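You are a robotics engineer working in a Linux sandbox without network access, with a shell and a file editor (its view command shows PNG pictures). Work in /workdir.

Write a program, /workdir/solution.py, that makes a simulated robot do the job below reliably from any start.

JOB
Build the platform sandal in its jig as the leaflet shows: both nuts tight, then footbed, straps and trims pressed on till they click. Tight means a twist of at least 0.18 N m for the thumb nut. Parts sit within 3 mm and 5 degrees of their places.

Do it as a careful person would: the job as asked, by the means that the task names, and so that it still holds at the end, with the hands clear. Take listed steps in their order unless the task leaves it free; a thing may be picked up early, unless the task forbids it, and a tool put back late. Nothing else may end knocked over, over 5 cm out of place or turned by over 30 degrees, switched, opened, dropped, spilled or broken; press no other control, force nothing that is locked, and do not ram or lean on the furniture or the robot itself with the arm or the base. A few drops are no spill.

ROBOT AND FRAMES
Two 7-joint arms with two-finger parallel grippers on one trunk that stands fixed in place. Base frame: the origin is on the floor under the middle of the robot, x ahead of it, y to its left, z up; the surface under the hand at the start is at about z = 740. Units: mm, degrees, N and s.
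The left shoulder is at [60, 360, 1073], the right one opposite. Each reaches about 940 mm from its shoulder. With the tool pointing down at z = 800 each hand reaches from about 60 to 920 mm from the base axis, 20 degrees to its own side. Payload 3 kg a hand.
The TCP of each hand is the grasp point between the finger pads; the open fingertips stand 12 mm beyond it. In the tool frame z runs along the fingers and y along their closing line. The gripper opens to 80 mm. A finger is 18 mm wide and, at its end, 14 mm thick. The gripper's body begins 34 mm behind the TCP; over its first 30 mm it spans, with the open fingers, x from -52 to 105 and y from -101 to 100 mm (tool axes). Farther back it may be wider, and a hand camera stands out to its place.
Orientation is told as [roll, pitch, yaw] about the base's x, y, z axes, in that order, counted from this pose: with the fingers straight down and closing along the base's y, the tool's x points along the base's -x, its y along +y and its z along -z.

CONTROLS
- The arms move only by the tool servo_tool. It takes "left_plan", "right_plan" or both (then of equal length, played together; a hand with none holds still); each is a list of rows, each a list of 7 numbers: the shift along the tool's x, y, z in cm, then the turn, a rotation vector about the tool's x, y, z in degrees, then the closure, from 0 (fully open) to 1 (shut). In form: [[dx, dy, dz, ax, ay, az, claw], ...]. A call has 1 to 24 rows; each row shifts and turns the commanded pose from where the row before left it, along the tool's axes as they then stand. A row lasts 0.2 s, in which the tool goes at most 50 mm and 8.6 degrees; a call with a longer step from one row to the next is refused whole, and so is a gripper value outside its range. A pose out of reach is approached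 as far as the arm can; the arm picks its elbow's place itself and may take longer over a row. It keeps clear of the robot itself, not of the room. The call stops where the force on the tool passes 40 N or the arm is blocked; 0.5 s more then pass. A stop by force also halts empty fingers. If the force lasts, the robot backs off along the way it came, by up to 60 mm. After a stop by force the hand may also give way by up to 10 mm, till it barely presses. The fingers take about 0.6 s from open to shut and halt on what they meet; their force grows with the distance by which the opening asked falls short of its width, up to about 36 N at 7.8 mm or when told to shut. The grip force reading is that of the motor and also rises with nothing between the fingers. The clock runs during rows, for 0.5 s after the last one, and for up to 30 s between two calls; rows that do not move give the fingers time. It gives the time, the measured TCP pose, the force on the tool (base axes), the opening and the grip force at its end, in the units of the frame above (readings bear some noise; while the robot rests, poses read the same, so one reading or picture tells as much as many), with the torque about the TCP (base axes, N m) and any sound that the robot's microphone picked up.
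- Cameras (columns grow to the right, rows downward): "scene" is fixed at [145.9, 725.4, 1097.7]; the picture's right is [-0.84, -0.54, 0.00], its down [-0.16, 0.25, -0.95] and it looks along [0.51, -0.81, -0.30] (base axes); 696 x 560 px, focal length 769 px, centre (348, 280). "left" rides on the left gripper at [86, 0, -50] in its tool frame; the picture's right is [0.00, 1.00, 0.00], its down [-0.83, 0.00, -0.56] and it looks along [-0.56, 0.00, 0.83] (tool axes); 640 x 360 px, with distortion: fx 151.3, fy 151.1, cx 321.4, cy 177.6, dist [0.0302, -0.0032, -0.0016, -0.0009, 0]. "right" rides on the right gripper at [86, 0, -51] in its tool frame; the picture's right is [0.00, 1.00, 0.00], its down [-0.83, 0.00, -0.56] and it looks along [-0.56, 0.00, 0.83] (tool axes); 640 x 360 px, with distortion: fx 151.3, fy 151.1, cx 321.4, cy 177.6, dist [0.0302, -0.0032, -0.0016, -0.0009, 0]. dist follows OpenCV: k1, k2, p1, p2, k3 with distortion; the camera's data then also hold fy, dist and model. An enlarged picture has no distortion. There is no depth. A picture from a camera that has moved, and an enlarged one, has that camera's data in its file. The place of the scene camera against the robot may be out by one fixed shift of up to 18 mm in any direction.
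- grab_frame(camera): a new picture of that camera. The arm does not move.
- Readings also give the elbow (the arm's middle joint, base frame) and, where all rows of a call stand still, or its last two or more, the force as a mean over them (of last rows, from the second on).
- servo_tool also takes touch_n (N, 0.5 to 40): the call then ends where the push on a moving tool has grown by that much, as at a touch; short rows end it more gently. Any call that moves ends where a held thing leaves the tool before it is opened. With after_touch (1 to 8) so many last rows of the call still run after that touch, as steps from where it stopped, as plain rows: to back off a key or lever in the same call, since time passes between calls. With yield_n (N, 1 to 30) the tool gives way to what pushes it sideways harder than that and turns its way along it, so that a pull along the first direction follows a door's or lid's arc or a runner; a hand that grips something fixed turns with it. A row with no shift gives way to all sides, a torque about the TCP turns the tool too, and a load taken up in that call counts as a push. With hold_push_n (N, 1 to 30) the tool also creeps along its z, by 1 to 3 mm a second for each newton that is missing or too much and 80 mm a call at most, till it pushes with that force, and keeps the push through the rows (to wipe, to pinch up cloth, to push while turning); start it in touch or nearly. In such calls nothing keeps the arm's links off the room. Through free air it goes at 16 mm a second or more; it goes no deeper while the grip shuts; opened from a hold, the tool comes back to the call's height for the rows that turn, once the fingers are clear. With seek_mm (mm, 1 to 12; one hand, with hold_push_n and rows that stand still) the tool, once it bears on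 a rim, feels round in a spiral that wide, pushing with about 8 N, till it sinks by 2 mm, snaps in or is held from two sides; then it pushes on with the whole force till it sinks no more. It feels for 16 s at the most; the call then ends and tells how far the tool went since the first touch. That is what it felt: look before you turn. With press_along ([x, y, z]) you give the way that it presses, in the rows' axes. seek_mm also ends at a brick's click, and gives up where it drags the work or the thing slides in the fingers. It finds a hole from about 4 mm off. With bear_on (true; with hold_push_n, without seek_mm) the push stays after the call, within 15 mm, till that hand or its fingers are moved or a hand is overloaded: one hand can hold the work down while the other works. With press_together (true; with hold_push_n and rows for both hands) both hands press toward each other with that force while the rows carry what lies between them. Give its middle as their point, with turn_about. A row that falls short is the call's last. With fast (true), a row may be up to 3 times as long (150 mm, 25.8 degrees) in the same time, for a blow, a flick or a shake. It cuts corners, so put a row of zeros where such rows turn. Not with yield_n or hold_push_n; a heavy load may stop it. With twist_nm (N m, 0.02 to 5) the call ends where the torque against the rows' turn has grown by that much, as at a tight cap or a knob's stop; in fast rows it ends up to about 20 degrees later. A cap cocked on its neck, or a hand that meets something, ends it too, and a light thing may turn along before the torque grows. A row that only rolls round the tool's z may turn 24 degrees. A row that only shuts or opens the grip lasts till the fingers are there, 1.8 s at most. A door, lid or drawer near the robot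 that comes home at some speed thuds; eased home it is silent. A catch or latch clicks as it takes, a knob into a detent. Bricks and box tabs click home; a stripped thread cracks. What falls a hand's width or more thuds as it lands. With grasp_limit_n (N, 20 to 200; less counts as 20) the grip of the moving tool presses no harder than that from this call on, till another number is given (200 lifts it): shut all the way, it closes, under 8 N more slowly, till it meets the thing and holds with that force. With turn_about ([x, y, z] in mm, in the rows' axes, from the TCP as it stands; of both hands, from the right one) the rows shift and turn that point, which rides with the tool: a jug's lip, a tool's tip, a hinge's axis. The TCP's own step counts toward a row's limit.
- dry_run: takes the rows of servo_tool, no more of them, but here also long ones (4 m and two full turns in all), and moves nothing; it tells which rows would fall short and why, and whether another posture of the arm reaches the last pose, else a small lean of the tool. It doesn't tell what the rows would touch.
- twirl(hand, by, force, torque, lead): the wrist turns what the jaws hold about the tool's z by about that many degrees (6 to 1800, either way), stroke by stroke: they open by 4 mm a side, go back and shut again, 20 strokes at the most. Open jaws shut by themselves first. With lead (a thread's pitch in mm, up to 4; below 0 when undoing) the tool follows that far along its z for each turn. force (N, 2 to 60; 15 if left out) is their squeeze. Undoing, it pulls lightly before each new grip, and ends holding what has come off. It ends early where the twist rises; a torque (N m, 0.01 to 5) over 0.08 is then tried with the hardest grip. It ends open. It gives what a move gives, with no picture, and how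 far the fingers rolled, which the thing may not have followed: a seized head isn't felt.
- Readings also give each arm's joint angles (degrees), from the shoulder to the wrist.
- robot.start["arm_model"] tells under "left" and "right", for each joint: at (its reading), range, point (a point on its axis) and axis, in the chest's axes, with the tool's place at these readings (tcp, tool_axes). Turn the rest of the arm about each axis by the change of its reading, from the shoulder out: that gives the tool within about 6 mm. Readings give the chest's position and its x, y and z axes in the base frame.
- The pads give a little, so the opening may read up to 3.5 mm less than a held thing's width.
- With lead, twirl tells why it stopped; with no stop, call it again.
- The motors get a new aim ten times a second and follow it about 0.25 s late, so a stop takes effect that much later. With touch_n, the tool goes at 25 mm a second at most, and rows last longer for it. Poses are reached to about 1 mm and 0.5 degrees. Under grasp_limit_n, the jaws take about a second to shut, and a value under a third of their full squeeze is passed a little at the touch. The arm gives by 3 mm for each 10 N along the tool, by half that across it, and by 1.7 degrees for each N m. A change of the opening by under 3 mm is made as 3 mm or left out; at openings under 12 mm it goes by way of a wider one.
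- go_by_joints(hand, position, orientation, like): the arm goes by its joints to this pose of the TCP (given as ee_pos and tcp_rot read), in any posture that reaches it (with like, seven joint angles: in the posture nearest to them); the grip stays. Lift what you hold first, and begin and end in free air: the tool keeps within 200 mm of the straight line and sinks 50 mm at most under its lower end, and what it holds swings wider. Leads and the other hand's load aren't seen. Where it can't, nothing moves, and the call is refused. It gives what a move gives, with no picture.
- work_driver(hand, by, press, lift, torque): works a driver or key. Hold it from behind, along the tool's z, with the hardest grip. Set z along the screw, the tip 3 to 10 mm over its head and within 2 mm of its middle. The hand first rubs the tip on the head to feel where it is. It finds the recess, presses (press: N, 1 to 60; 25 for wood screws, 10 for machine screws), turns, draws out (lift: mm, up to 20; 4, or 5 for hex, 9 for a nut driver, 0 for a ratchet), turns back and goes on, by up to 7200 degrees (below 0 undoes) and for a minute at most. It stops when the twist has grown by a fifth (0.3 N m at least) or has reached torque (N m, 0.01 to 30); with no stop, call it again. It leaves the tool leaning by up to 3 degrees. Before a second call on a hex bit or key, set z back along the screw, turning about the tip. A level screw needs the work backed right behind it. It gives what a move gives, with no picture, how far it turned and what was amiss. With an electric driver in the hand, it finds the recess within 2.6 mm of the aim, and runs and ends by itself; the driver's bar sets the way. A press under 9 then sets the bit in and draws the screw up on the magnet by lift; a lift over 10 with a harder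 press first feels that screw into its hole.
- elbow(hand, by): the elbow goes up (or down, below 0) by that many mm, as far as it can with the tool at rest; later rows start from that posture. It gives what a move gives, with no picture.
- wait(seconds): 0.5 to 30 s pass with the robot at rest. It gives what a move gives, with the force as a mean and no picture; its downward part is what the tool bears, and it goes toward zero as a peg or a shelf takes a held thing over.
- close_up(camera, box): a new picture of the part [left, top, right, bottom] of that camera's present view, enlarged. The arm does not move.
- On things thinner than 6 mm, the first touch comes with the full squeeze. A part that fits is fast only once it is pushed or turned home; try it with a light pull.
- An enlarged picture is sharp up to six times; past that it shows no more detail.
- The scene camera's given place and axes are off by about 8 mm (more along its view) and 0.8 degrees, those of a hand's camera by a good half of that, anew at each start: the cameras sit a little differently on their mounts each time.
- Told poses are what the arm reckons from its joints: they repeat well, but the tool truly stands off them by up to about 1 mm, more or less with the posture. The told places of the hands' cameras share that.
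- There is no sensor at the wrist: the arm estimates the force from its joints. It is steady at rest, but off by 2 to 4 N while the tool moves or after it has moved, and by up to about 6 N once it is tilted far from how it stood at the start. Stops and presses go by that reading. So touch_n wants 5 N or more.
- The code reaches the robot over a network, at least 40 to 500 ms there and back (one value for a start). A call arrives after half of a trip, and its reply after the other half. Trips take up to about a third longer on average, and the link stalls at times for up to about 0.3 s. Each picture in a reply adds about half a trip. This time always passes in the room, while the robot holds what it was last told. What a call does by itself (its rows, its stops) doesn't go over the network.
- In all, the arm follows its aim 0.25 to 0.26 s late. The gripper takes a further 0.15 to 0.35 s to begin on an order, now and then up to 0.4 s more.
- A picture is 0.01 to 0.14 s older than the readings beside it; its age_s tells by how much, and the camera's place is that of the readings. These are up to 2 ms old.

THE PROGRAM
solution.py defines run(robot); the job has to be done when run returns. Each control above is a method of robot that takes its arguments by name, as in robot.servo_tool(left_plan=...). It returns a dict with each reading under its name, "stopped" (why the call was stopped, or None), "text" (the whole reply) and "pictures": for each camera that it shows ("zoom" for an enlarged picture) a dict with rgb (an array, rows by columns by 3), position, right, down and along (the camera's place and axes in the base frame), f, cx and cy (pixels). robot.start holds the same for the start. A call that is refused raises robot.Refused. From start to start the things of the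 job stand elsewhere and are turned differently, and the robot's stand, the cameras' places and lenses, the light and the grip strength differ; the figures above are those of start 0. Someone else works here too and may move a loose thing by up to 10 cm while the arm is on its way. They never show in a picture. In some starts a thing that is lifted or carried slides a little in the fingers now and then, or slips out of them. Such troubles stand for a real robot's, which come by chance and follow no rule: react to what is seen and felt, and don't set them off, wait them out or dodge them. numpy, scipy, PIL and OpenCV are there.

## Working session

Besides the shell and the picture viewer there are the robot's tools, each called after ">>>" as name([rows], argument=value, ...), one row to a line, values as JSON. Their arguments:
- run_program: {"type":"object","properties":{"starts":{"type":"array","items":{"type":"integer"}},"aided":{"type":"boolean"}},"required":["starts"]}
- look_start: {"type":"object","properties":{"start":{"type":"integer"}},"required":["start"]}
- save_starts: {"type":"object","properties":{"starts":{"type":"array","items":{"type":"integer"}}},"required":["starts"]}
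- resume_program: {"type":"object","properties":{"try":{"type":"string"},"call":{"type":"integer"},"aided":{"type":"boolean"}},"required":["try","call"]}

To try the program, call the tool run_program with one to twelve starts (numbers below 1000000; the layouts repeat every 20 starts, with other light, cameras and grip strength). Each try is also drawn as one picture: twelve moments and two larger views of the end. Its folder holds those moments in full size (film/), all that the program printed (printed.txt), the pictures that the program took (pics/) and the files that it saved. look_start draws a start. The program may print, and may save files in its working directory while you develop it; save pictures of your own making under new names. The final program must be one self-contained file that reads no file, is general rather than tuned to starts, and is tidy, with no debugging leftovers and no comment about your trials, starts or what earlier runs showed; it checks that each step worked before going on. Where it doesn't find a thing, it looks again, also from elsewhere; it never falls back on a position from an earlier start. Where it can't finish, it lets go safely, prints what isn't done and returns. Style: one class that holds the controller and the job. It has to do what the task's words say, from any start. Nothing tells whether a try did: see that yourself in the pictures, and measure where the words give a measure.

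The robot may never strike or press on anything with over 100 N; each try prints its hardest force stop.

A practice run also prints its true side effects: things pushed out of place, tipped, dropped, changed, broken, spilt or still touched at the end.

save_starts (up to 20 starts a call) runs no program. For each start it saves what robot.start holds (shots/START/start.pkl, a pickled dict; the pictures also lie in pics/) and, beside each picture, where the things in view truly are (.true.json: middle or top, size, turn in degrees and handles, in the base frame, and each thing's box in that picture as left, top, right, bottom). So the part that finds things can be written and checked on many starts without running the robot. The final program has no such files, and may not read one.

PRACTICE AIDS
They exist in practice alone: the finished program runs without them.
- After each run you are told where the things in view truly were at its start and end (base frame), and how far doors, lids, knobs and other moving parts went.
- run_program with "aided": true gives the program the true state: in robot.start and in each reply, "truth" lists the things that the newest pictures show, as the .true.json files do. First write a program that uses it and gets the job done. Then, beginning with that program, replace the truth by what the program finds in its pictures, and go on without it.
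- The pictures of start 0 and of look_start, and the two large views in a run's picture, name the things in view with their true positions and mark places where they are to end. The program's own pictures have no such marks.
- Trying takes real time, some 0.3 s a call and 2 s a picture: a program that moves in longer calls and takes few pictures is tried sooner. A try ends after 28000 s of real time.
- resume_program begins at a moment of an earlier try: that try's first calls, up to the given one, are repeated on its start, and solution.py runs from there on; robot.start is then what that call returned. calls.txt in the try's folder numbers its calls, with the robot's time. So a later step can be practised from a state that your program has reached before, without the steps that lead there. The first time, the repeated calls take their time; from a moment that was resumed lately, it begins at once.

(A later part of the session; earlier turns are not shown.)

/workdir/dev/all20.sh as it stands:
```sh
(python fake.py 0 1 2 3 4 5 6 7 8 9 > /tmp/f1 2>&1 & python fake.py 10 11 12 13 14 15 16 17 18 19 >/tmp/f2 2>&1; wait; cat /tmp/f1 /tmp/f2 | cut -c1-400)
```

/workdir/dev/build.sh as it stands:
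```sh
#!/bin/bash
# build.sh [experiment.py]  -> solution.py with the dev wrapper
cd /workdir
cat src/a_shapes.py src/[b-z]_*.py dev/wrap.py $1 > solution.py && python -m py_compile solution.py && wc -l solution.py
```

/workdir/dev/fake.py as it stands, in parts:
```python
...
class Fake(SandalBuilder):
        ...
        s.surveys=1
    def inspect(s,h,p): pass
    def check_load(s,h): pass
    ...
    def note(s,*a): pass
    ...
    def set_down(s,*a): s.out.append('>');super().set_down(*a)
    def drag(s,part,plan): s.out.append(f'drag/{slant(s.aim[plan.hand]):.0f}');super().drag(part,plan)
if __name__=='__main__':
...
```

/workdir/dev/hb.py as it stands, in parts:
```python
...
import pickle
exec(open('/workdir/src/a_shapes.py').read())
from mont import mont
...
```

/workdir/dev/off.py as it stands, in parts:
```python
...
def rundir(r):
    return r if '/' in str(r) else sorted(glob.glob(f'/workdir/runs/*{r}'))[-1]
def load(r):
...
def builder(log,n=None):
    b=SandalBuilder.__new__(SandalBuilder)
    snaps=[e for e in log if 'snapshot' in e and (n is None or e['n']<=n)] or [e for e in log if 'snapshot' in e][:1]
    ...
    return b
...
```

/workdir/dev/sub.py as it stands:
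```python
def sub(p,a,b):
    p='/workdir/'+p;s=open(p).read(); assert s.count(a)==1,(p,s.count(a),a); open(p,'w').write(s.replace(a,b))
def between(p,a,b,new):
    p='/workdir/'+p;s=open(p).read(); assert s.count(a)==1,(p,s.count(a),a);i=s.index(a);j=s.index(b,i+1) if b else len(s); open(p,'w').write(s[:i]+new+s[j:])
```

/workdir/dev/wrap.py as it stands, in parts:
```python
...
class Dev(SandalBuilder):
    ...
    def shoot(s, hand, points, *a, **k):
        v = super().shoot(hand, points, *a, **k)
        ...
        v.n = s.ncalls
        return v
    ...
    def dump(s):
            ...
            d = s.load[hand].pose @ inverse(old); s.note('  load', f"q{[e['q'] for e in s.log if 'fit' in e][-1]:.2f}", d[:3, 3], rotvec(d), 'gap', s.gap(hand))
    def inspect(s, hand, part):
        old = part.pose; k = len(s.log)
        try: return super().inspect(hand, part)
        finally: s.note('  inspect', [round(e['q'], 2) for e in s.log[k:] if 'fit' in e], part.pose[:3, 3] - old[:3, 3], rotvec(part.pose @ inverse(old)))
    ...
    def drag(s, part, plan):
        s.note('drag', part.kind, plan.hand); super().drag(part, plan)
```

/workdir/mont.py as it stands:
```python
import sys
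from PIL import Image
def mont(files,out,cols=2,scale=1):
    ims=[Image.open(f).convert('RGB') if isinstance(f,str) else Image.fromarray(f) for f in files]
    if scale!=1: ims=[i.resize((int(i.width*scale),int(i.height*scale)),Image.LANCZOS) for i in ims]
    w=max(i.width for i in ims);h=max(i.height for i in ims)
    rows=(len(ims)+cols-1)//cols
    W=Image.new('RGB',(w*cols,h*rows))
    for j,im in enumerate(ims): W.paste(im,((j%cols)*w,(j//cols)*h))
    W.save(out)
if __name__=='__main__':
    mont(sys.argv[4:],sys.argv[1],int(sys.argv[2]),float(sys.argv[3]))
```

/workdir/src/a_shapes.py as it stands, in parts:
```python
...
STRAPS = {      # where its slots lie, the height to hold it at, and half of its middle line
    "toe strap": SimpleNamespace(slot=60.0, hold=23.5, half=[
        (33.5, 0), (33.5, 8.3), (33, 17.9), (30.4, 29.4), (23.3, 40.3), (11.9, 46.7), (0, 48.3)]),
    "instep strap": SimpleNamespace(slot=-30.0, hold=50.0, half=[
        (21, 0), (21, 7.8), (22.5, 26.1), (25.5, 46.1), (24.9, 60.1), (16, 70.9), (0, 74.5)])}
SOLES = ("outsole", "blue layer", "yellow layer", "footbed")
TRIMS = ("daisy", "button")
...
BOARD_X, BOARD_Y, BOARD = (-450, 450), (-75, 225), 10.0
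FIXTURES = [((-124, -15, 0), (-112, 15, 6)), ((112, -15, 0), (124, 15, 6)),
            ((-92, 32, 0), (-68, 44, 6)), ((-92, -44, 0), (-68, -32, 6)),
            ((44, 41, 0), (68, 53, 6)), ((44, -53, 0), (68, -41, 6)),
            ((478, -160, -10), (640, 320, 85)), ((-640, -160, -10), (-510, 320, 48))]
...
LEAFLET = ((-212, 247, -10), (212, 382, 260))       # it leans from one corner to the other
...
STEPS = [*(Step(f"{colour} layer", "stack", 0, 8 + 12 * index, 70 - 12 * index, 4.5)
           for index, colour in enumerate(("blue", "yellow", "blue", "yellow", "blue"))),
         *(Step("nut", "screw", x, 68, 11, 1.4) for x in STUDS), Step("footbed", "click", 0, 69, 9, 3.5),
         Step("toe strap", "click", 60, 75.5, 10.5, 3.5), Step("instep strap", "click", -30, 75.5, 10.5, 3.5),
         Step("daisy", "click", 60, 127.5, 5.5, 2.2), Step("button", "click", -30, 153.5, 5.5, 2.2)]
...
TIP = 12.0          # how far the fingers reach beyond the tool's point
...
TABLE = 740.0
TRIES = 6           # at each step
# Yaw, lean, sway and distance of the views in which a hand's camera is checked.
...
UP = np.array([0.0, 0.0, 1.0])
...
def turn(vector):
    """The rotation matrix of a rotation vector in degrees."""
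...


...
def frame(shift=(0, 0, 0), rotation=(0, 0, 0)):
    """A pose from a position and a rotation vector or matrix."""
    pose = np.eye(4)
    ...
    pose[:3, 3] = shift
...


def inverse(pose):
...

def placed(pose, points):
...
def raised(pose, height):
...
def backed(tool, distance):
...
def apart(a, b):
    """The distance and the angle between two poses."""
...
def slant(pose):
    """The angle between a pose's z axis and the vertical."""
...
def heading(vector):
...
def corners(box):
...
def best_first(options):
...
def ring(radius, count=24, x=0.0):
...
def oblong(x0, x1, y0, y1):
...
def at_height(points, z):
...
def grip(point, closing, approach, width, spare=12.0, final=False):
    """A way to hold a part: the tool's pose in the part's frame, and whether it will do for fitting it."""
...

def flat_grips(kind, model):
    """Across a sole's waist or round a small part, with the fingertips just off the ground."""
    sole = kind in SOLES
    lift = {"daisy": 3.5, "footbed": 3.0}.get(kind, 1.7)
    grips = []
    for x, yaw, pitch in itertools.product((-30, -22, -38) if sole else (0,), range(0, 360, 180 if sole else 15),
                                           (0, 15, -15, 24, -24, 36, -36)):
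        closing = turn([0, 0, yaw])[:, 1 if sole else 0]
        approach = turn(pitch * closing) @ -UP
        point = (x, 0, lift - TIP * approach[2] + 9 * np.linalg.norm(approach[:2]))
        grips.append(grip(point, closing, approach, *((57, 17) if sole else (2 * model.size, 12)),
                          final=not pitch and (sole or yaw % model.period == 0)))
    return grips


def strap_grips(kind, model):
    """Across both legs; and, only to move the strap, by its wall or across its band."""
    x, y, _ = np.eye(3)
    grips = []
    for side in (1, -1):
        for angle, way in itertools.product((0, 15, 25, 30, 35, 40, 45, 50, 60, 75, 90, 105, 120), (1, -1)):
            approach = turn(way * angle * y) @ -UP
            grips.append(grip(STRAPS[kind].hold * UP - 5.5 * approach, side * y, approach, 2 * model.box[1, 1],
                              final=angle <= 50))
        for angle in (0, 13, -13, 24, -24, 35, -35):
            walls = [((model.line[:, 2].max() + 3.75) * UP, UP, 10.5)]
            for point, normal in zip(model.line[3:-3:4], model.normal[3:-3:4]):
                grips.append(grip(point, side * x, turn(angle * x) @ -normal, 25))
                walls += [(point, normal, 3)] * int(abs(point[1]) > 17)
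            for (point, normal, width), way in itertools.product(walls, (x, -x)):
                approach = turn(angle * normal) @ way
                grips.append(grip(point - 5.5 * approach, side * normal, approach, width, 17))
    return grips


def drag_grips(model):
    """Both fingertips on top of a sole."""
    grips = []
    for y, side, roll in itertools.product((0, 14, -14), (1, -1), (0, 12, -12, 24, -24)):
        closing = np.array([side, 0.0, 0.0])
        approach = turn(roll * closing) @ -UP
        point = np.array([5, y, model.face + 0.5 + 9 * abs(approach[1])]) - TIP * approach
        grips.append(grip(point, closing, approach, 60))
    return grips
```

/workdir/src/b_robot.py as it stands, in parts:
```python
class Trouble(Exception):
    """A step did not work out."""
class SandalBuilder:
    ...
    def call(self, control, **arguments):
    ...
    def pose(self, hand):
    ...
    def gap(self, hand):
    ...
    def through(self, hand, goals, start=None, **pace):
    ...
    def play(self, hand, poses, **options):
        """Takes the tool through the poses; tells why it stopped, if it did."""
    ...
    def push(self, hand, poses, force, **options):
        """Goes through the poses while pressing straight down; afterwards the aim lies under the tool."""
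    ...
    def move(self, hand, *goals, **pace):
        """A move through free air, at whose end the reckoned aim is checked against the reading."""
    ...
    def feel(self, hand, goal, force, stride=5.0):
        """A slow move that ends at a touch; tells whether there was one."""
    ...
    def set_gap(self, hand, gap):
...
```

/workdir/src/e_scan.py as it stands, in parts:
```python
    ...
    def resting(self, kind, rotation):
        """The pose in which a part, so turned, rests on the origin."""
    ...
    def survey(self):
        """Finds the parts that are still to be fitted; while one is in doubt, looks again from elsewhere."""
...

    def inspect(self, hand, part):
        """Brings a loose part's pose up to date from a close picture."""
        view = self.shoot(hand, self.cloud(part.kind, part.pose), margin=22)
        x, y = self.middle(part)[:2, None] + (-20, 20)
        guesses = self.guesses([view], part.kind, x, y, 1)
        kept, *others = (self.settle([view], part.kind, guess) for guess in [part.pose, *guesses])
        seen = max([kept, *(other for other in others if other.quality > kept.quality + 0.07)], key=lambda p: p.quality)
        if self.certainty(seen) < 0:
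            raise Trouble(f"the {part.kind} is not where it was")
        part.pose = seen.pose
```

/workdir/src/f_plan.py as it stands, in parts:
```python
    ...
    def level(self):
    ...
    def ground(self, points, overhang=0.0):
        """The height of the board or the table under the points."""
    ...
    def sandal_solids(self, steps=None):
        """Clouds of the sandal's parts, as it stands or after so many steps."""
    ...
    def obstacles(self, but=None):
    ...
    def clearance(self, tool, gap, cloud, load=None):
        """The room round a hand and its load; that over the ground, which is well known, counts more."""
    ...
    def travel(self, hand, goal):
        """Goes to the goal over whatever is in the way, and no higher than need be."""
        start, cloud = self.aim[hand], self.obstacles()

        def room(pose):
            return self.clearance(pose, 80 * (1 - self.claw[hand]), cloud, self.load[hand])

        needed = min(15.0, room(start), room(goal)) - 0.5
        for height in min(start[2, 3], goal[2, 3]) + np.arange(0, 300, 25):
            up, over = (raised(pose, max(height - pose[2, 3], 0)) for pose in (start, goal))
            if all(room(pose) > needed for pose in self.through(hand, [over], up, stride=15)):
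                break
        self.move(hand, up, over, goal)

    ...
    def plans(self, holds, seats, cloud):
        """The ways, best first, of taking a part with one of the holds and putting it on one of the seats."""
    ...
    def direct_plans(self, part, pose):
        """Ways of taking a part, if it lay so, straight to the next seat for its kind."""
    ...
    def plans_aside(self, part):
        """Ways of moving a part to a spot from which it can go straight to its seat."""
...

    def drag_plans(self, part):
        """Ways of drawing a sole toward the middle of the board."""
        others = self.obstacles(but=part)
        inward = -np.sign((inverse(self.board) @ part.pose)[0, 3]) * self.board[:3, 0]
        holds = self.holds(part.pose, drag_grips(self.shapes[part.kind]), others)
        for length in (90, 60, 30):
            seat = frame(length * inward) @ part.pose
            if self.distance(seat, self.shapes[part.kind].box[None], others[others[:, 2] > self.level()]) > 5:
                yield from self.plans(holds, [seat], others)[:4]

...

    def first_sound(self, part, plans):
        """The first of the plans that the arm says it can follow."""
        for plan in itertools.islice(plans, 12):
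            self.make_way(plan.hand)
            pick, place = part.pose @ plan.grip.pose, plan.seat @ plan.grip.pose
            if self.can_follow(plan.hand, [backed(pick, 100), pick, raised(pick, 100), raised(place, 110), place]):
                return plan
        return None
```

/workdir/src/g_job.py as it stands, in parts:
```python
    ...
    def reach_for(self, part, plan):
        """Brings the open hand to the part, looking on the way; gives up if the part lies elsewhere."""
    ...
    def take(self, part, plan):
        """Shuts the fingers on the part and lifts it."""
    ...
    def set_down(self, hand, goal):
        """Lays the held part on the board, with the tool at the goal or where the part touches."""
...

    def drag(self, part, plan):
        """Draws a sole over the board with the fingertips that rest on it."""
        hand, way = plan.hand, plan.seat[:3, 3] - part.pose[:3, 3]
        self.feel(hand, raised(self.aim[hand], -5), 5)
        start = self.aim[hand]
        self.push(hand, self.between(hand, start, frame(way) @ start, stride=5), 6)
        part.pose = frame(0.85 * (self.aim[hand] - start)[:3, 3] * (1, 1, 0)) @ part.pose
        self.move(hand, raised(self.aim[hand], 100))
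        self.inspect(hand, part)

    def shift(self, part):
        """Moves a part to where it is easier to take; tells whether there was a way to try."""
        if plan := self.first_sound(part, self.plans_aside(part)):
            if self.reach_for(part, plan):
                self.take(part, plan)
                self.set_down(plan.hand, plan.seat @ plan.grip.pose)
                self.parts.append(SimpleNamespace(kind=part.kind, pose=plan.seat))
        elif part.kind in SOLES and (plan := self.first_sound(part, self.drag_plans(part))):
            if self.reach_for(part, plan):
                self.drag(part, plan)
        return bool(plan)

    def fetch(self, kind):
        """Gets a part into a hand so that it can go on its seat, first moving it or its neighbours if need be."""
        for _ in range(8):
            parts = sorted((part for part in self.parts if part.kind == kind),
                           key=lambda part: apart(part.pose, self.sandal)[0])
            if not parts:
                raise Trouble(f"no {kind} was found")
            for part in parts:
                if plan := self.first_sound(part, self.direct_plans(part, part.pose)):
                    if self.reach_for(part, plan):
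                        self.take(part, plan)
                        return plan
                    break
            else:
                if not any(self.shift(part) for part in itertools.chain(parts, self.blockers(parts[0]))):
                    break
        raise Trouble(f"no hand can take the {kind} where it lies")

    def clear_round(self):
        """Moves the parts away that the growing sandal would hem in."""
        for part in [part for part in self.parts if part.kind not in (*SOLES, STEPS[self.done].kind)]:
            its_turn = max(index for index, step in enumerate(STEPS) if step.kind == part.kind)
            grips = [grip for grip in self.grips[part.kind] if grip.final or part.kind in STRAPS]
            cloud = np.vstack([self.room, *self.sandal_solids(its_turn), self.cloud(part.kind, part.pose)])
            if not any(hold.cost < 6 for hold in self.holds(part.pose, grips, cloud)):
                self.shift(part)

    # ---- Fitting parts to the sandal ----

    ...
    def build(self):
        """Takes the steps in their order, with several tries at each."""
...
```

```bash
cd /workdir/dev; cat > /tmp/a.py <<'EOF'
from sub import *
between('src/a_shapes.py','def flat_grips(kind, model):','def strap_grips','''def flat_grips(kind, model):
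    """Across a sole, best at its waist, or round a small part, with the fingertips just off the ground."""
    sole = kind in SOLES
    lift = {"daisy": 3.5, "footbed": 3.0}.get(kind, 1.7)
    places = SOLE_GRIPS if sole else [(0, 2 * model.size, 12)]
    grips = []
    for (x, width, spare), yaw, pitch in itertools.product(places, range(0, 360, 180 if sole else 15),
                                                           (0, 15, -15, 24, -24, 36, -36)):
        closing = turn([0, 0, yaw])[:, 1 if sole else 0]
        approach = turn(pitch * closing) @ -UP
        point = (x, 0, lift - TIP * approach[2] + 9 * np.linalg.norm(approach[:2]))
        fitting = abs(x + 30) < 10 if sole else yaw % model.period == 0
        grips.append(grip(point, closing, approach, width, spare, final=fitting and not pitch))
    return grips


''')
between('src/a_shapes.py','def drag_grips(model):',None,'''def drag_grips(kind, model, spot):
    """The fingertips on top of a flat part: apart on a sole, and together on a small part."""
    sole = kind in SOLES
    grips = []
    for yaw, roll in itertools.product(range(0, 360, 180 if sole else 30), (0, 12, -12, 24, -24, 36, -36)):
        closing = turn([0, 0, yaw])[:, 0]
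        approach = turn(roll * closing) @ -UP
        point = np.array([*spot, model.box[1, 2] + 0.5 + 9 * np.linalg.norm(approach[:2])]) - TIP * approach
        grips.append(grip(point, closing, approach, 72 * sole, 0))
    return grips


def plan_gaps(cloud, solids, shifts):
    """Seen from above, how far a cloud keeps from each solid at each of its shifts; below zero they overlap."""
    ways = ring(1, 72).T
    fronts = np.array([(solid[:, :2] @ ways).max(axis=0) for solid in solids])
    backs = (cloud[:, :2] @ ways).min(axis=0) + shifts[:, :2] @ ways
    return (backs[:, None] - fronts).max(axis=2)
''')
sub('src/a_shapes.py','''SOLES = ("outsole"''','''# Where a sole can be gripped, with its width there and the room to leave; and where it can be touched to drag it.
SOLE_GRIPS = ((-30, 57, 17), (-22, 57, 17), (-38, 57, 17), (-6, 61, 12), (-56, 60, 12), (-78, 62, 12))
SOLE_SPOTS = tuple(itertools.product((5, -45, 50), (0, 16, -16)))
SOLES = ("outsole"''')
sub('src/a_shapes.py','TRIES = 6 ','TRIES = 10')
between('src/f_plan.py','    def drag_plans(self, part):','    def first_sound','''    def drag_ends(self, part):
        """Where a flat part could be drawn without meeting what is fixed: the best few places to take it from."""
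        cloud, middle = self.cloud(part.kind, part.pose), self.middle(part)
        fixed = [*self.sandal_solids(), *(placed(self.board, corners(box)) for box in (*FIXTURES, LEAFLET))]
        if self.ground(middle) < self.level():
            fixed.append(placed(self.board, at_height(oblong(*BOARD_X, *BOARD_Y), 0)))
        loose = [self.cloud(other.kind, other.pose) for other in self.parts if other is not part]
        rest, ends = self.resting(part.kind, turn([0, 0, heading(part.pose[:3, 0])])), []
        for way, length in itertools.product(at_height(ring(1), 0), (30, 60, 90, 130, 180)):
            gaps = plan_gaps(cloud, fixed + loose, np.linspace(0, length, 10)[:, None] * way)
            met = gaps.min(axis=0) < np.minimum(gaps[0], 5) - 1.5
            spot = middle + length * way
            if not met[:len(fixed)].any() and all(abs(placed(inverse(self.board), spot)[:2]) < (420, 205)):
                cramped = np.clip(60 - gaps[-1, :len(fixed)].min(), 0, None) + np.clip(25 - gaps[-1], 0, 25).sum()
                ends.append(SimpleNamespace(pose=frame([*spot[:2], self.ground(spot)]) @ rest,
                                            cost=length / 60 + cramped / 20 + 2 * met.sum()))
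        ends, others = best_first(ends)[:25], self.obstacles(but=part)
        grips = [grip for grip in self.grips[part.kind] if grip.final]
        handy = (end for end in ends if self.holds(end.pose, grips, others))
        return [end.pose for end in (list(itertools.islice(handy, 4)) or ends[:4])]

    def drag_plans(self, part):
        """Ways of drawing a flat part to a better place, pressing on it where it lies lowest."""
        model, others, ends = self.shapes[part.kind], self.obstacles(but=part), self.drag_ends(part)
        spots = SOLE_SPOTS if part.kind in SOLES else [(0, 0)]
        for spot in sorted(spots, key=lambda spot: round(part.pose[2, :2] @ spot / 8)):
            holds = self.holds(part.pose, drag_grips(part.kind, model, spot), others)
            for end in ends:
                touch = (*spot, model.face)
                seat = frame(placed(end, touch) - placed(part.pose, touch)) @ part.pose
                for plan in self.plans(holds, [seat], others)[:3]:
                    path = self.between(plan.hand, part.pose @ plan.grip.pose, seat @ plan.grip.pose, stride=12)
                    if all(self.clearance(tool, plan.grip.gap, others) > 1.5 for tool in path):
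                        yield plan

    def blockers(self, part):
        """The loose parts that stand in the way of a hand that would take this one."""
        model = self.shapes[part.kind]
        grips = self.grips[part.kind] + (drag_grips(part.kind, model, SOLE_SPOTS[0]) if part.kind in SOLES else [])
        for hold in best_first(self.holds(part.pose, grips, np.vstack([self.room, *self.sandal_solids()]))):
            tools = [backed(part.pose @ hold.grip.pose, distance) for distance in (0, 35)]
            for other in [other for other in self.parts if other is not part]:
                if min(self.clearance(tool, hold.grip.gap, self.cloud(other.kind, other.pose)) for tool in tools) < 3:
                    yield other

''')
between('src/g_job.py','    def drag(self, part, plan):','    def fetch','''    def drag(self, part, plan):
        """Draws a part over the board with the fingertips that rest on it; then looks where all things lie."""
        hand, way = plan.hand, (plan.seat - part.pose)[:3, 3] * (1, 1, 0)
        self.feel(hand, raised(self.aim[hand], -8), 5)
        self.push(hand, self.between(hand, self.aim[hand], frame(way) @ self.aim[hand], stride=3.5), 6)
        self.move(hand, raised(self.aim[hand], 100))
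        part.pose = plan.seat
        self.survey()

    def shift(self, part):
        """Moves a part to where it is easier to take; tells whether there was a way to try."""
        if plan := self.first_sound(part, self.plans_aside(part)):
            if self.reach_for(part, plan):
                self.take(part, plan)
                self.set_down(plan.hand, plan.seat @ plan.grip.pose)
                self.parts.append(SimpleNamespace(kind=part.kind, pose=plan.seat))
        elif part.kind not in STRAPS and (plan := self.first_sound(part, self.drag_plans(part))):
            if self.reach_for(part, plan):
                self.drag(part, plan)
        return bool(plan)

''')
between('src/g_job.py','    def clear_round(self):','    # ---- Fitting parts','''    def hemmed_in(self, part):
        """Whether the sandal will have grown into the way of the hand when it is this part's turn."""
        its_turn = max(index for index, step in enumerate(STEPS) if step.kind == part.kind)
        grips = [grip for grip in self.grips[part.kind] if grip.final or part.kind in STRAPS]
        cloud = np.vstack([self.room, *self.sandal_solids(its_turn), self.cloud(part.kind, part.pose)])
        return not any(hold.cost < 6 for hold in self.holds(part.pose, grips, cloud))

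    def clear_round(self):
        """Moves the parts away that the growing sandal would hem in."""
        for part in [part for part in self.parts if part.kind not in (*SOLES, STEPS[self.done].kind)]:
            if any(part is other for other in self.parts) and self.hemmed_in(part):
                self.shift(part)

''')
EOF
python - < /tmp/a.py
cat > drageval.py <<'EOF'
from off import *
SandalBuilder.make_way=lambda s,h:None
SandalBuilder.can_follow=lambda s,h,g:True
for r,n,kind in (('024_start25',330,'yellow layer'),('024_start28',400,'yellow layer'),('024_start33',720,'yellow layer'),('024_start34',400,'yellow layer'),('024_start37',500,'yellow layer'),('024_start22',521,'nut')):
    log=pickle.load(open(rundir(r)+'/log.pkl','rb'))
    tr=[e['n'] for e in log if 'note' in e and 'no hand can take' in e['note']]
    b=builder(log,tr[0]);b.barred=[]
    ps=sorted([p for p in b.parts if p.kind==kind],key=lambda p:apart(p.pose,b.sandal)[0])
    p=ps[0]
    print(r,'done',b.done,'part',placed(inverse(b.sandal),b.middle(p)),'slant',round(slant(p.pose)),'yaw',round(heading((inverse(b.sandal)@p.pose)[:3,0])),'q',round(getattr(p,'quality',0),2))
    t=time.time();d=b.direct_plans(p,p.pose);a=next(b.plans_aside(p),None);t1=time.time()-t
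    print('   direct',len(d),'aside',a and (a.hand,a.grip.pose[:3,3],round(a.cost,1)),round(t1,1))
    t=time.time();E=b.drag_ends(p);print('   ends',[(placed(inverse(b.sandal),e[:3,3])-placed(inverse(b.sandal),p.pose[:3,3]))[:2].round().tolist() for e in E],round(time.time()-t,1))
    t=time.time();a=next(b.drag_plans(p),None)
    print('   drag',a and (a.hand,a.grip.pose[:3,3],'slant',round(slant(p.pose@a.grip.pose)),b.sandal[:3,:3].T@(a.seat-p.pose)[:3,3],round(a.cost,1)),round(time.time()-t,1))
EOF
python drageval.py
```

```text
024_start25 done 3 part [-48.   63.8  27.4] slant 35 yaw 4 q 0.81
   direct 0 aside None 0.1
   ends [[-175.0, 48.0], [-180.0, 1.0], [-126.0, 36.0], [-157.0, 92.0]] 0.3
   drag ('right', array([ 5. ,  8.9, 27.5]), 'slant', 3, array([-180.2,   -2.6,  -11.3]), np.float64(2.8)) 0.4
024_start28 done 1 part [-94.   52.4  17.8] slant 19 yaw 23 q 0.73
   direct 0 aside None 0.1
   ends [[-43.0, 44.0], [-16.0, 60.0], [-1.0, 62.0], [-24.0, 89.0]] 0.3
   drag ('left', array([ 5. , 11.1, 27.1]), 'slant', 6, array([-41.9,  41.5,  -6.6]), np.float64(3.6)) 0.5
024_start33 done 3 part [10.7 62.  29.4] slant 37 yaw 1 q 0.56
   direct 0 aside None 0.1
   ends [[-65.0, 67.0], [-114.0, 68.0], [-93.0, 95.0], [-157.0, 93.0]] 0.3
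   drag ('left', array([-45. ,   8.9,  27.5]), 'slant', 6, array([-64.7,  62.8,  -8.3]), np.float64(2.5)) 0.6
024_start34 done 1 part [-74.   42.4  23.6] slant 23 yaw 26 q 0.8
   direct 0 aside None 0.2
   ends [[-127.0, 35.0], [-80.0, 47.0], [-175.0, -46.0], [-114.0, 66.0]] 0.4
   drag ('left', array([ 5. , 13.5, 26.1]), 'slant', 12, array([-125.3,   32. ,  -11.1]), np.float64(2.5)) 0.7
024_start37 done 3 part [-64.8  50.2  18.4] slant 6 yaw 25 q 0.65
   direct 0 aside None 0.6
   ends [[-180.0, -1.0], [-113.0, 64.0], [-174.0, 45.0], [-126.0, 33.0]] 0.2
   drag ('left', array([-45. ,   2.5,  26.1]), 'slant', 10, array([-179.8,   -0.3,   -8.3]), np.float64(3.6)) 0.5
024_start22 done 6 part [141.5  34.1   5.4] slant 10 yaw 107 q 0.8
   direct 0 aside None 0.6
   ends [[-1.0, 61.0], [58.0, -14.0], [60.0, 2.0], [58.0, 17.0]] 0.6
   drag ('right', array([-2.4, -4.2, 25.1]), 'slant', 23, array([-0.6, 59.1, -0.3]), np.float64(3.2)) 1.0
```

```bash
cd /workdir; sed -n '/DROP/,$p' runs/024_start31/notes.txt | grep -v sight | cut -c1-230 | head -48
```

```text
96 t143 DROP blue layer 0.74 [ 22.6 -74.9  77.8]
98 t146    ! servo_tool  stopped in row 1 (right hand): the held thing left the tool; the commanded pose is now the measured one
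99 t146 TROUBLE ['attempt', 'carry_out', 'carry_out', 'lower'] Trouble('dropped on purpose')
99 t146 STEP 0 blue layer AGAIN
237 t369 survey [('nut', 735, -75, 755, 0.9), ('toe', 814, -122, 778, 0.9), ('dai', 740, -151, 756, 0.82), ('blu', 702, 246, 755, 0.89), ('yel', 705, 1, 756, 0.88), ('ins', 826, -203, 762, 0.85), ('blu', 705, 111, 755, 0.84), ('bu
242 t382   inspect [0.9, 0.9, 0.94, 0.43, 0.44, 0.46] [-0.5 -0.4 -0.1] [ 0.   0.  -0.1]
244 t383   inspect [0.84, 0.84, 0.93, 0.44, 0.47, 0.46] [-0.   0.1 -0.1] [ 0.   0.  -0.1]
245 t386   feel 10 False [-0.2  0.2  0.3] [-0.9, -0.5, 0.4] None
245 t386 take blue layer right w 57 [ 679. -212.  773.   -1.   -2.  119.] cost 6.4
248 t389   load q0.90 [-0.1  0.2  0.3] [-1.1 -0.4  0.2] gap 56.4
249 t390    ! servo_tool  stopped in row 5 (right hand): the force on the tool passed its limit at 40 N (the readings are from after the stop); the commanded pose is now the me
249 t390 TROUBLE ['lower', 'lower', 'travel', 'move'] Trouble('the right arm did not get through (stopped in row 5 (right hand): the force on the tool passed its limit at 40 N (the readings are from after the stop); the commanded 
249 t390 STEP 0 blue layer AGAIN
251 t393 set_down [ 679. -212.  773.   -1.   -2.  119.]
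253 t396   feel 6 False [ 0.8 -0.9  1.2] [0.5, -0.6, 2.3] None
400 t646 survey [('nut', 735, -73, 755, 0.9), ('blu', 702, 247, 755, 0.92), ('toe', 814, -121, 778, 0.9), ('yel', 706, 2, 756, 0.9), ('dai', 740, -150, 756, 0.83), ('ins', 826, -202, 762, 0.82), ('blu', 705, 112, 755, 0.81), ('foo
403 t649   inspect [0.94, 0.94, 0.94, 0.52, 0.53, 0.61] [-0.2 -0.1 -0.1] [0. 0. 0.]
405 t650   inspect [0.93, 0.93, 0.93, 0.37, 0.39, 0.47] [ 0.  -0.6 -0. ] [ 0.  0. -0.]
406 t653   feel 10 False [-0.2  0.8 -0.5] [0.2, -0.8, 0.7] None
406 t653 take blue layer right w 57 [ 679. -213.  773.   -1.   -0.  119.] cost 5.3
409 t656   load q0.88 [ 0.3  0.4 -0.2] [-0.1 -0.1  0. ] gap 56.4
410 t658    ! servo_tool  stopped in row 5 (right hand): the force on the tool passed its limit at 40 N (the readings are from after the stop); the commanded pose is now the me
410 t658 TROUBLE ['lower', 'lower', 'travel', 'move'] Trouble('the right arm did not get through (stopped in row 5 (right hand): the force on the tool passed its limit at 40 N (the readings are from after the stop); the commanded 
410 t658 STEP 0 blue layer AGAIN
412 t660 set_down [ 679. -213.  773.   -1.   -0.  119.]
414 t664   feel 6 False [0.4 0.3 0.6] [-1.0, -1.3, 1.3] None
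558 t914 survey [('nut', 734, -72, 755, 0.92), ('blu', 702, 248, 755, 0.91), ('yel', 705, 3, 756, 0.9), ('toe', 814, -119, 778, 0.9), ('dai', 739, -149, 756, 0.83), ('ins', 826, -201, 762, 0.85), ('blu', 705, 113, 755, 0.82), ('bu
563 t926   inspect [0.86, 0.86, 0.94, 0.48, 0.49, 0.59] [-0.4 -1.2 -0.2] [ 0.   0.  -0.2]
565 t927   inspect [0.76, 0.76, 0.91, 0.43, 0.42, 0.46] [-0.4  0.5 -1.5] [-0.4  1.7 -0. ]
566 t930   feel 10 False [-0.6  0.1  0.4] [-1.1, 0.0, 0.4] None
566 t930 take blue layer right w 57 [ 679. -213.  773.   -1.   -0.  119.] cost 5.2
569 t933   load q0.90 [ 0.   0.4 -0.1] [-0.5  0.3  0.3] gap 56.4
570 t935    ! servo_tool  stopped in row 5 (right hand): the force on the tool passed its limit at 40 N (the readings are from after the stop); the commanded pose is now the me
570 t935 TROUBLE ['lower', 'lower', 'travel', 'move'] Trouble('the right arm did not get through (stopped in row 5 (right hand): the force on the tool passed its limit at 40 N (the readings are from after the stop); the commanded 
570 t935 STEP 0 blue layer AGAIN
572 t937 set_down [ 679. -213.  773.   -1.   -0.  119.]
574 t941   feel 6 False [ 0.1 -0.4  1.2] [-0.4, -0.6, 3.1] None
682 t1122 survey [('blu', 702, 249, 755, 0.91), ('toe', 814, -118, 778, 0.88), ('dai', 740, -147, 756, 0.8), ('yel', 705, 4, 755, 0.87), ('nut', 735, -71, 755, 0.77), ('foo', 705, -575, 757, 0.84), ('ins', 826, -199, 762, 0.81), (
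687 t1134   inspect [0.91, 0.91, 0.93, 0.51, 0.51, 0.59] [-0.8 -0.3  0. ] [ 0.   0.  -0.1]
689 t1136   inspect [0.86, 0.85, 0.91, 0.39, 0.39, 0.41] [-0.3 -0.2 -0.1] [ 0.   0.  -0.1]
690 t1139   feel 10 False [0.6 0.6 0.4] [-1.0, -1.5, 0.2] None
690 t1139 take blue layer right w 57 [ 678. -214.  773.   -1.   -2.  119.] cost 6.2
693 t1142   load q0.89 [-0.   0.4  0.4] [-1.5 -0.2 -0.1] gap 56.4
695 t1144   load q0.86 [ 0.  -0.1  0.1] [-0.1 -0.1 -0. ] gap 56.4
697 t1147   feel 6 False [-0.2  0.7  1.2] [-9.5, -3.5, 17.3] None
697 t1147    hop 0 [0. 0. 0.] [ -0.4  -1.4 -59.2] 59.2 False
698 t1148    ! servo_tool  stopped in row 5 (right hand): the force on the tool passed its limit at 40 N (the readings are from after the stop); the commanded pose is now the me
698 t1148   feel 14 True [-1.6 -0.2 53.7] [-0.8, -0.7, 0.4] None
```

```bash
cd /workdir/dev; cat > /tmp/a.py <<'EOF'
from sub import *
sub('src/f_plan.py','needed = min(15.0, room(start), room(goal)) - 0.5','needed = np.clip(room(goal) - 0.5, 4.0, 14.5)')
EOF
python - < /tmp/a.py
cat > drops.py <<'EOF'

class Clumsy(Dev):
    """Practice only: lets parts fall on the way to the seat, to try the recovery."""
    cut = None
    def lower(s, hand, step, seat):
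        if not hasattr(s, 'drops'):
            s.rng = np.random.default_rng(int(abs(sum(s.robot.start['left_ee_pos']) * 1000)))
            s.drops = {int(s.rng.integers(0, 5)), int(s.rng.integers(5, 8)), int(s.rng.integers(8, 12))}
        if s.done in s.drops:
            s.drops.remove(s.done)
            s.cut = s.rng.uniform(0.45, 1.0)
        super().lower(hand, step, seat)
    def move(s, hand, *goals, **pace):
        if s.cut is None: return super().move(hand, *goals, **pace)
        f, s.cut = s.cut, None
        poses = s.through(hand, goals, **pace)
        s.play(hand, poses[:max(1, round(f * len(poses)))])
        s.note('DROP', s.load[hand].kind, round(f, 2), placed(inverse(s.sandal) @ s.pose(hand) @ s.load[hand].pose, (0, 0, 0)))
        s.set_gap(hand, s.gap(hand) + 14); s.call('wait', seconds=1); s.set_gap(hand, 0)
        raise Trouble('dropped on purpose')

def run(robot):
    b = Clumsy(robot)
    try:
        b.build()
    finally:
        b.dump()
EOF
bash all20.sh
```

```text
0 30s r:blu r:yel l:blu r:but/15 > l:yel l:blu r:nut l:nut drag/0
1 31s r:blu r:yel l:blu r:but > l:yel l:blu r:nut l:nut drag/0
2 13s r:blu r:yel l:blu r:nut/15 > r:yel l:blu r:nut r:nut drag/0
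3 64s r:blu r:yel l:blu r:but > r:nut > l:yel l:blu r:nut r:nut drag/0
4 35s r:blu r:yel l:blu r:dai > r:nut > l:yel l:blu r:nut r:nut drag/0
5 5s r:blu r:yel l:blu r:yel drag/0
6 18s r:blu r:yel l:blu r:nut > l:yel drag/0
7 31s r:blu r:yel l:blu r:but > l:yel l:blu r:nut r:nut drag/0
8 115s r:blu r:yel l:blu r:dai/15 > r:but/15 > r:nut > l:nut/15 > l:toe/35 > l:yel l:blu r:nut l:toe/2 > l:nut drag/0
9 32s l:blu r:yel r:blu r:nut > r:nut > l:yel drag/0
10 9s r:blu r:yel l:blu l:yel l:blu r:nut l:nut drag/0
11 13s r:blu r:yel l:blu r:nut > r:yel drag/0
12 49s r:blu r:yel l:blu r:but > r:nut > r:nut/15 > l:yel drag/0
13 28s r:blu r:yel l:blu r:but > r:nut > l:yel drag/0
14 47s r:blu r:yel l:blu r:dai > r:but > l:yel l:blu l:nut r:nut drag/0
15 41s r:blu r:yel l:blu r:but/24(12) > r:nut > l:yel l:blu r:nut r:nut drag/0
16 24s r:blu r:yel l:blu l:yel l:blu l:nut r:nut/15(14) > r:nut drag/0
17 14s r:blu r:yel l:blu r:nut/15 > l:yel drag/0
18 16s r:blu r:yel l:blu r:dai > r:yel l:blu r:nut r:nut drag/0
19 45s r:blu r:yel l:blu r:but > l:yel l:blu r:nut r:nut drag/12
```

```bash
cd /workdir; grep -h -A3 " drag " runs/023_*/notes.txt | grep -E "drag|inspect" | cut -c1-140 | head -30
```

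```text
498 t1020 drag footbed right
502 t1026   inspect [0.32, 0.31, 0.85, 0.86] [ 1.3 -7.   0.1] [-0.  -0.  -3.4]
506 t1035   inspect [0.96, 0.97, 0.96, 0.97] [ 0.1  0.8 -0. ] [-0. -0. -0.]
442 t895 drag footbed right
446 t901   inspect [0.23, 0.24, 0.81, 0.81] [  3.  -21.2  -0.1] [ 0.  -0.   2.6]
449 t905   inspect [0.96, 0.96, 0.29, 0.3] [ 0.4  0.9 -0. ] [ 0.  0. -0.]
283 t708 drag footbed right
287 t715   inspect [0.23, 0.23] [0. 0. 0.] [0. 0. 0.]
287 t715 TROUBLE ['drag', 'drag', 'inspect', 'inspect'] Trouble('the footbed is not where it was')
439 t924 drag footbed right
443 t930   inspect [0.25, 0.27, 0.83, 0.84] [ 0.8 11.3  0. ] [ 0.   0.  -1.7]
447 t939   inspect [0.97, 0.97, 0.96, 0.97] [ 0.  -0.3 -0. ] [-0.  -0.  -0.1]
322 t506 drag blue layer left
326 t511   inspect [0.5, 0.55, 0.79, 0.86] [ 1.3 -5.7 -1.6] [-1.   0.2  1.7]
329 t515   inspect [0.93, 0.94, 0.93, 0.94] [ 0.4 -0.3  0. ] [ 0.  -0.   0.1]
419 t668 drag blue layer left
423 t675   inspect [0.8, 0.82, 0.81, 0.82] [-1.6  4.  -0.1] [ 0.  -0.   2.4]
426 t679   inspect [0.85, 0.91, 0.88, 0.91] [-0.2  0.9 -0.2] [ 0. -0.  0.]
524 t1126 drag footbed right
528 t1133   inspect [0.84, 0.85, 0.85, 0.85] [ 1.4 -4.9 -0.2] [0.  0.  1.6]
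532 t1142   inspect [0.96, 0.97, 0.97, 0.97] [ 0.1  0.3 -0.2] [-0.   0.   0.2]
217 t347 drag blue layer left
221 t354   inspect [0.31, 0.3, 0.81, 0.84] [  1.2 -10.8  -0.3] [-0.  -0.   0.4]
224 t358   inspect [0.91, 0.92, 0.91, 0.92] [ 0.   0.4 -0.2] [ 0.   0.  -0.1]
314 t771 drag footbed right
318 t778   inspect [0.12, 0.12, 0.86, 0.86] [  1.6 -20.4  -0.3] [-0.   0.  -2.6]
322 t786   inspect [0.96, 0.97, 0.97, 0.97] [ 0.9  0.  -0.1] [-0.  0. -0.]
326 t431 drag blue layer left
330 t437   inspect [0.33, 0.31, 0.78, 0.81] [ 2.  -7.1 -0.1] [-0.  -0.   0.2]
333 t440   inspect [0.93, 0.94, 0.93, 0.94] [-0.4  0.  -0.1] [-0.   0.  -0.2]
```

```bash
cd /workdir/dev; cat > /tmp/a.py <<'EOF'
from sub import *
sub('src/e_scan.py','''    def inspect(self, hand, part):
        """Brings a loose part's pose up to date from a close picture."""
        view = self.shoot(hand, self.cloud(part.kind, part.pose), margin=22)
        x, y = self.middle(part)[:2, None] + (-20, 20)''','''    def inspect(self, hand, part, doubt=20.0):
        """Brings a loose part's pose up to date from a close picture; it may be so many mm off."""
        view = self.shoot(hand, self.cloud(part.kind, part.pose), margin=doubt + 2)
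        x, y = self.middle(part)[:2, None] + (-doubt, doubt)''')
between('src/g_job.py','    def drag(self, part, plan):','    def shift','''    def drag(self, part, plan):
        """Draws a part over the board with the fingertips that rest on it."""
        hand, way = plan.hand, (plan.seat - part.pose)[:3, 3] * (1, 1, 0)
        self.feel(hand, raised(self.aim[hand], -8), 5)
        self.push(hand, self.between(hand, self.aim[hand], frame(way) @ self.aim[hand], stride=3.5), 6)
        self.move(hand, raised(self.aim[hand], 100))
        part.pose = frame(-0.1 * way) @ plan.end
        self.inspect(hand, part, doubt=20 + 0.2 * np.linalg.norm(way))

''')
sub('src/f_plan.py','''                        yield plan

    def blockers''','''                        yield SimpleNamespace(**vars(plan), end=end)

    def blockers''')
sub('src/g_job.py','''            if any(part is other for other in self.parts) and self.hemmed_in(part):''','''            if self.hemmed_in(part):''')
sub('dev/wrap.py','''    def inspect(s, hand, part):
        old = part.pose; k = len(s.log)
        try: return super().inspect(hand, part)''','''    def inspect(s, hand, part, **kw):
        old = part.pose; k = len(s.log)
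        try: return super().inspect(hand, part, **kw)''')
sub('dev/wrap.py',"s.note('drag', part.kind, plan.hand);","s.note('drag', part.kind, plan.hand, 'way', (plan.seat - part.pose)[:3, 3], 'slant', round(slant(part.pose)), round(slant(s.aim[plan.hand])));")
sub('dev/fake.py','def inspect(s,h,p): pass','def inspect(s,h,p,**k): pass')
sub('dev/fake.py',"s.out.append(f'drag/{slant(s.aim[plan.hand]):.0f}')","s.out.append(f'drag:{part.kind[:3]}/{slant(s.aim[plan.hand]):.0f}{(plan.seat-part.pose)[:2,3].round()}')")
EOF
python - < /tmp/a.py; bash all20.sh
```

```text
0 47s r:blu r:yel l:blu r:but/15 > l:yel l:blu r:nut l:nut drag:foo/0[15. 26.] drag:foo/0[29.  8.] r:foo l:toeW/13(14) > r:toe/45 l:insW/24(11) > l:ins/40 r:dai r:but
1 51s r:blu r:yel l:blu r:but > l:yel l:blu r:nut l:nut drag:foo/0[15. 26.] drag:foo/0[29.  8.] r:foo l:toeW/13(13) > r:toe/45 r:insW(10) > l:ins/40 r:dai r:but
2 27s r:blu r:yel l:blu r:nut/15 > r:yel l:blu r:nut r:nut drag:foo/0[ 8. 29.] r:foo/15 > r:foo r:toe/15(15) > r:toe/40(10) r:insW/13(10) > l:ins/45 r:dai r:but
3 77s r:blu r:yel l:blu r:but > r:nut > l:yel l:blu r:nut r:nut drag:foo/0[15. 26.] drag:foo/12[29.  8.] r:foo l:toeW/13(14) > r:toe/45 r:ins/15 r:dai r:but
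4 44s r:blu r:yel l:blu r:dai > r:nut > l:yel l:blu r:nut r:nut drag:foo/0[15. 26.] drag:foo/0[29.  8.] r:foo r:insW(10) > r:toe/15 l:ins/40 r:dai r:but
5 30s r:blu r:yel l:blu r:yel drag:blu/0[ -8. -29.] drag:blu/0[-29.  -8.] l:blu r:nut r:nut drag:foo/0[15. 26.] drag:foo/0[29.  8.] r:foo r:toeW/13(13) > r:toe/45 r:insW(10) > l:ins/40 r:dai r:but
6 29s r:blu r:yel l:blu r:nut > l:yel drag:blu/0[-42. -42.] l:blu r:nut r:nut drag:foo/0[15. 26.] drag:foo/0[29.  8.] r:foo r:toe/15 r:insW/13(9) > l:ins/45 r:dai r:but
7 46s r:blu r:yel l:blu r:but > l:yel l:blu r:nut r:nut drag:foo/0[15. 26.] drag:foo/0[29.  8.] r:foo > r:foo r:toe/15 r:insW > l:ins/40 r:dai r:but
8 126s r:blu r:yel l:blu r:dai/15 > r:but/15 > r:nut > l:nut/15 > l:toe/35 > l:yel l:blu r:nut l:toe/2 > l:nut drag:foo/0[21. 21.] r:foo l:toe r:insW/13(11) > l:ins/45 r:dai r:but
9 47s l:blu r:yel r:blu r:nut > r:nut > l:yel drag:blu/0[-30. -52.] l:blu r:nut r:nut drag:foo/0[15. 26.] drag:foo/0[29.  8.] r:foo r:toe/15 r:insW/13(9) > l:ins/45 r:dai r:but
10 20s r:blu r:yel l:blu l:yel l:blu r:nut l:nut drag:foo/0[15. 26.] drag:foo/12[29.  8.] r:foo l:toe/15 r:insW/13(15) > l:ins/45 r:dai r:but
11 29s r:blu r:yel l:blu r:nut > r:yel drag:blu/0[-15. -26.] l:blu r:nut r:nut drag:foo/0[15. 26.] drag:foo/0[29.  8.] r:foo r:insW(17) > r:toe/15 l:ins/45(9) r:dai r:but
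12 86s r:blu r:yel l:blu r:but > r:nut > r:nut/15 > l:yel drag:blu/0[-29.  -8.] l:blu/15 > l:blu l:nut r:nut drag:foo/0[15. 26.] drag:foo/0[29.  8.] r:foo l:toeW(12) > r:toe/45 r:ins(9) > l:ins/40 r:dai r:but
13 54s r:blu r:yel l:blu r:but > r:nut > l:yel drag:blu/0[-21. -21.] l:blu r:nut r:nut drag:foo/0[21. 21.] r:foo l:toe/15(13) > r:toe/45 r:ins/15(12) > l:ins/40 r:dai r:but
14 67s r:blu r:yel l:blu r:dai > r:but > l:yel l:blu l:nut r:nut drag:foo/0[ 0. 30.] r:foo(10) > l:foo r:ins/15(12) > r:toe/15 r:ins/50 > l:ins r:dai r:but
15 50s r:blu r:yel l:blu r:but/24(12) > r:nut > l:yel l:blu r:nut r:nut drag:foo/0[15. 26.] drag:foo/0[29.  8.] r:foo l:toeW/24(15) > r:toe/45 r:insW/13(11) > l:ins/40 r:dai r:but
16 33s r:blu r:yel l:blu l:yel l:blu l:nut r:nut/15(14) > r:nut drag:foo/0[15. 26.] drag:foo/12[29.  8.] r:foo l:toeW/13(14) > r:toe/45 r:ins/15 r:dai r:but
17 42s r:blu r:yel l:blu r:nut/15 > l:yel drag:blu/0[-21. -21.] l:blu r:nut r:nut(12) > r:nut drag:foo/0[15. 26.] drag:foo/0[29.  8.] r:foo r:toeW/24(17) > r:toe/40(10) r:insW/13(13) > l:ins/45 r:dai r:but
18 26s r:blu r:yel l:blu r:dai > r:yel l:blu r:nut r:nut drag:foo/0[15. 26.] drag:foo/0[29.  8.] r:foo r:toeW(12) > r:toe/45 r:insW(12) > l:ins/40 r:dai r:but
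19 63s r:blu r:yel l:blu r:but > l:yel l:blu r:nut r:nut drag:foo/12[16. 58.] r:foo/15(14) > l:foo r:toeW(12) > r:toe/45 r:insW(10) > l:ins/40 r:dai r:but
```

```bash
cd /workdir/dev; cat > /tmp/a.py <<'EOF'
from sub import *
between('src/f_plan.py','        for way, length in itertools.product(at_height(ring(1), 0)','    def drag_plans','''        lengths = (60, 90, 130, 180) if part.kind in SOLES else (30, 60, 90)
        for way, length in itertools.product(at_height(ring(1), 0), lengths):
            gaps = plan_gaps(cloud, fixed + loose, np.linspace(0, length, 10)[:, None] * way)
            met = gaps.min(axis=0) < np.minimum(gaps[0], 5) - 1.5
            spot = middle + length * way
            if not met[:len(fixed)].any() and all(abs(placed(inverse(self.board), spot)[:2]) < (420, 205)):
                cramped = np.clip(100 - gaps[-1, :len(fixed)].min(), 0, None) + np.clip(30 - gaps[-1], 0, 30).sum()
                ends.append(SimpleNamespace(pose=frame([*spot[:2], self.ground(spot)]) @ rest, way=length * way,
                                            cost=length / 90 + cramped / 20 + 2 * met.sum()))
        ends, others = best_first(ends)[:30], self.obstacles(but=part)
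        grips = [grip for grip in self.grips[part.kind] if grip.final]
        for end in ends:        # a part lags behind the fingers, so it should be handy a little short of the end
            end.cost += min([30, *(hold.cost for hold in self.holds(frame(-0.2 * end.way) @ end.pose, grips, others))])
        return [end.pose for end in best_first(ends)[:6]]

''')
EOF
python - < /tmp/a.py; python drageval.py; bash all20.sh | grep -o -E "^[0-9]+ [0-9]+s|drag[^]]*\]( [rl]:(foo|blu)[^ ]*( >)?)*|\[[A-Za-z][^]]*\]|!strain[0-9.]*" | tr '\n' ' ' | sed -E 's/ ([0-9]+ [0-9]+s)/\n\1/g'
```

```text
024_start25 done 3 part [-48.   63.8  27.4] slant 35 yaw 4 q 0.81
   direct 0 aside None 0.1
   ends [[-175.0, 48.0], [-180.0, 1.0], [-157.0, 92.0], [-126.0, 36.0], [-114.0, 67.0], [-79.0, 48.0]] 1.9
   drag ('right', array([ 5. ,  8.9, 27.5]), 'slant', 3, array([-180.2,   -2.6,  -11.3]), np.float64(2.8)) 2.0
024_start28 done 1 part [-94.   52.4  17.8] slant 19 yaw 23 q 0.73
   direct 0 aside None 0.1
   ends [[-113.0, 67.0], [-43.0, 44.0], [-131.0, 2.0], [-126.0, 35.0], [-1.0, 92.0], [-24.0, 89.0]] 0.9
   drag ('left', array([ 5. , 11.1, 27.1]), 'slant', 6, array([-41.9,  41.5,  -6.6]), np.float64(3.6)) 1.0
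024_start33 done 3 part [10.7 62.  29.4] slant 37 yaw 1 q 0.56
   direct 0 aside None 0.1
   ends [[-114.0, 68.0], [-157.0, 93.0], [-93.0, 95.0], [-175.0, 49.0], [-126.0, 36.0], [63.0, 68.0]] 1.3
   drag ('left', array([-45. ,   8.9,  27.5]), 'slant', 6, array([-113.7,   63.8,   -8.3]), np.float64(2.5)) 1.8
024_start34 done 1 part [-74.   42.4  23.6] slant 23 yaw 26 q 0.8
   direct 0 aside None 0.3
   ends [[-127.0, 35.0], [-175.0, 48.0], [-175.0, -46.0], [-114.0, 66.0], [-158.0, 91.0], [-80.0, 47.0]] 1.9
   drag ('left', array([ 5. , 13.5, 26.1]), 'slant', 12, array([-125.3,   32. ,  -11.1]), np.float64(2.5)) 2.2
024_start37 done 3 part [-64.8  50.2  18.4] slant 6 yaw 25 q 0.65
   direct 0 aside None 0.5
   ends [[-180.0, -1.0], [-174.0, 45.0], [-113.0, 64.0], [-126.0, 33.0], [-157.0, 89.0], [-174.0, -48.0]] 0.6
   drag ('left', array([-45. ,   2.5,  26.1]), 'slant', 10, array([-179.8,   -0.3,   -8.3]), np.float64(3.6)) 1.0
024_start22 done 6 part [141.5  34.1   5.4] slant 10 yaw 107 q 0.8
   direct 0 aside None 0.6
   ends [[77.0, 47.0], [63.0, 65.0], [87.0, 25.0], [44.0, 79.0], [90.0, 2.0], [22.0, 88.0]] 3.5
   drag ('right', array([-0. , -2.5, 24.1]), 'slant', 17, array([77.5, 45. , -0.3]), np.float64(3.4)) 3.6
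0 51s drag:foo/0[ 0. 60.] r:foo
1 58s drag:foo/0[ 0. 60.] r:foo
2 29s drag:foo/0[-64.  64.] r:foo
3 79s drag:foo/0[ 0. 60.] r:foo
4 45s drag:foo/0[ 0. 60.] r:foo
5 30s drag:blu/0[-45. -78.] l:blu drag:foo/0[ 0. 60.] r:foo
6 33s drag:blu/0[-23. -87.] l:blu drag:foo/0[ 0. 60.] r:foo
7 46s drag:foo/0[ 0. 60.] r:foo
8 127s drag:foo/0[-16.  58.] r:foo
9 48s drag:blu/0[ 23. -87.] l:blu drag:foo/0[ 0. 60.] r:foo
10 22s drag:foo/0[ 0. 60.] r:foo
11 34s drag:blu/0[-16. -58.] l:blu drag:foo/0[ 0. 60.] r:foo
12 94s drag:blu/0[ 42. -42.] l:blu drag:foo/0[ 0. 60.] r:foo
13 58s drag:blu/0[ 30. -52.] l:blu drag:foo/0[16. 58.] r:foo
14 66s drag:foo/0[23. 87.] r:foo
15 52s drag:foo/0[ 0. 60.] r:foo
16 35s drag:foo/0[ 0. 60.] r:foo
17 44s drag:blu/0[ 16. -58.] l:blu drag:foo/0[ 0. 60.] r:foo
18 26s drag:foo/0[ 0. 60.] r:foo
19 60s drag:foo/24[ 0. 90.] r:foo 
```

```bash
cd /workdir/dev; bash build.sh dev/drops.py
```

```text
1601 solution.py
```

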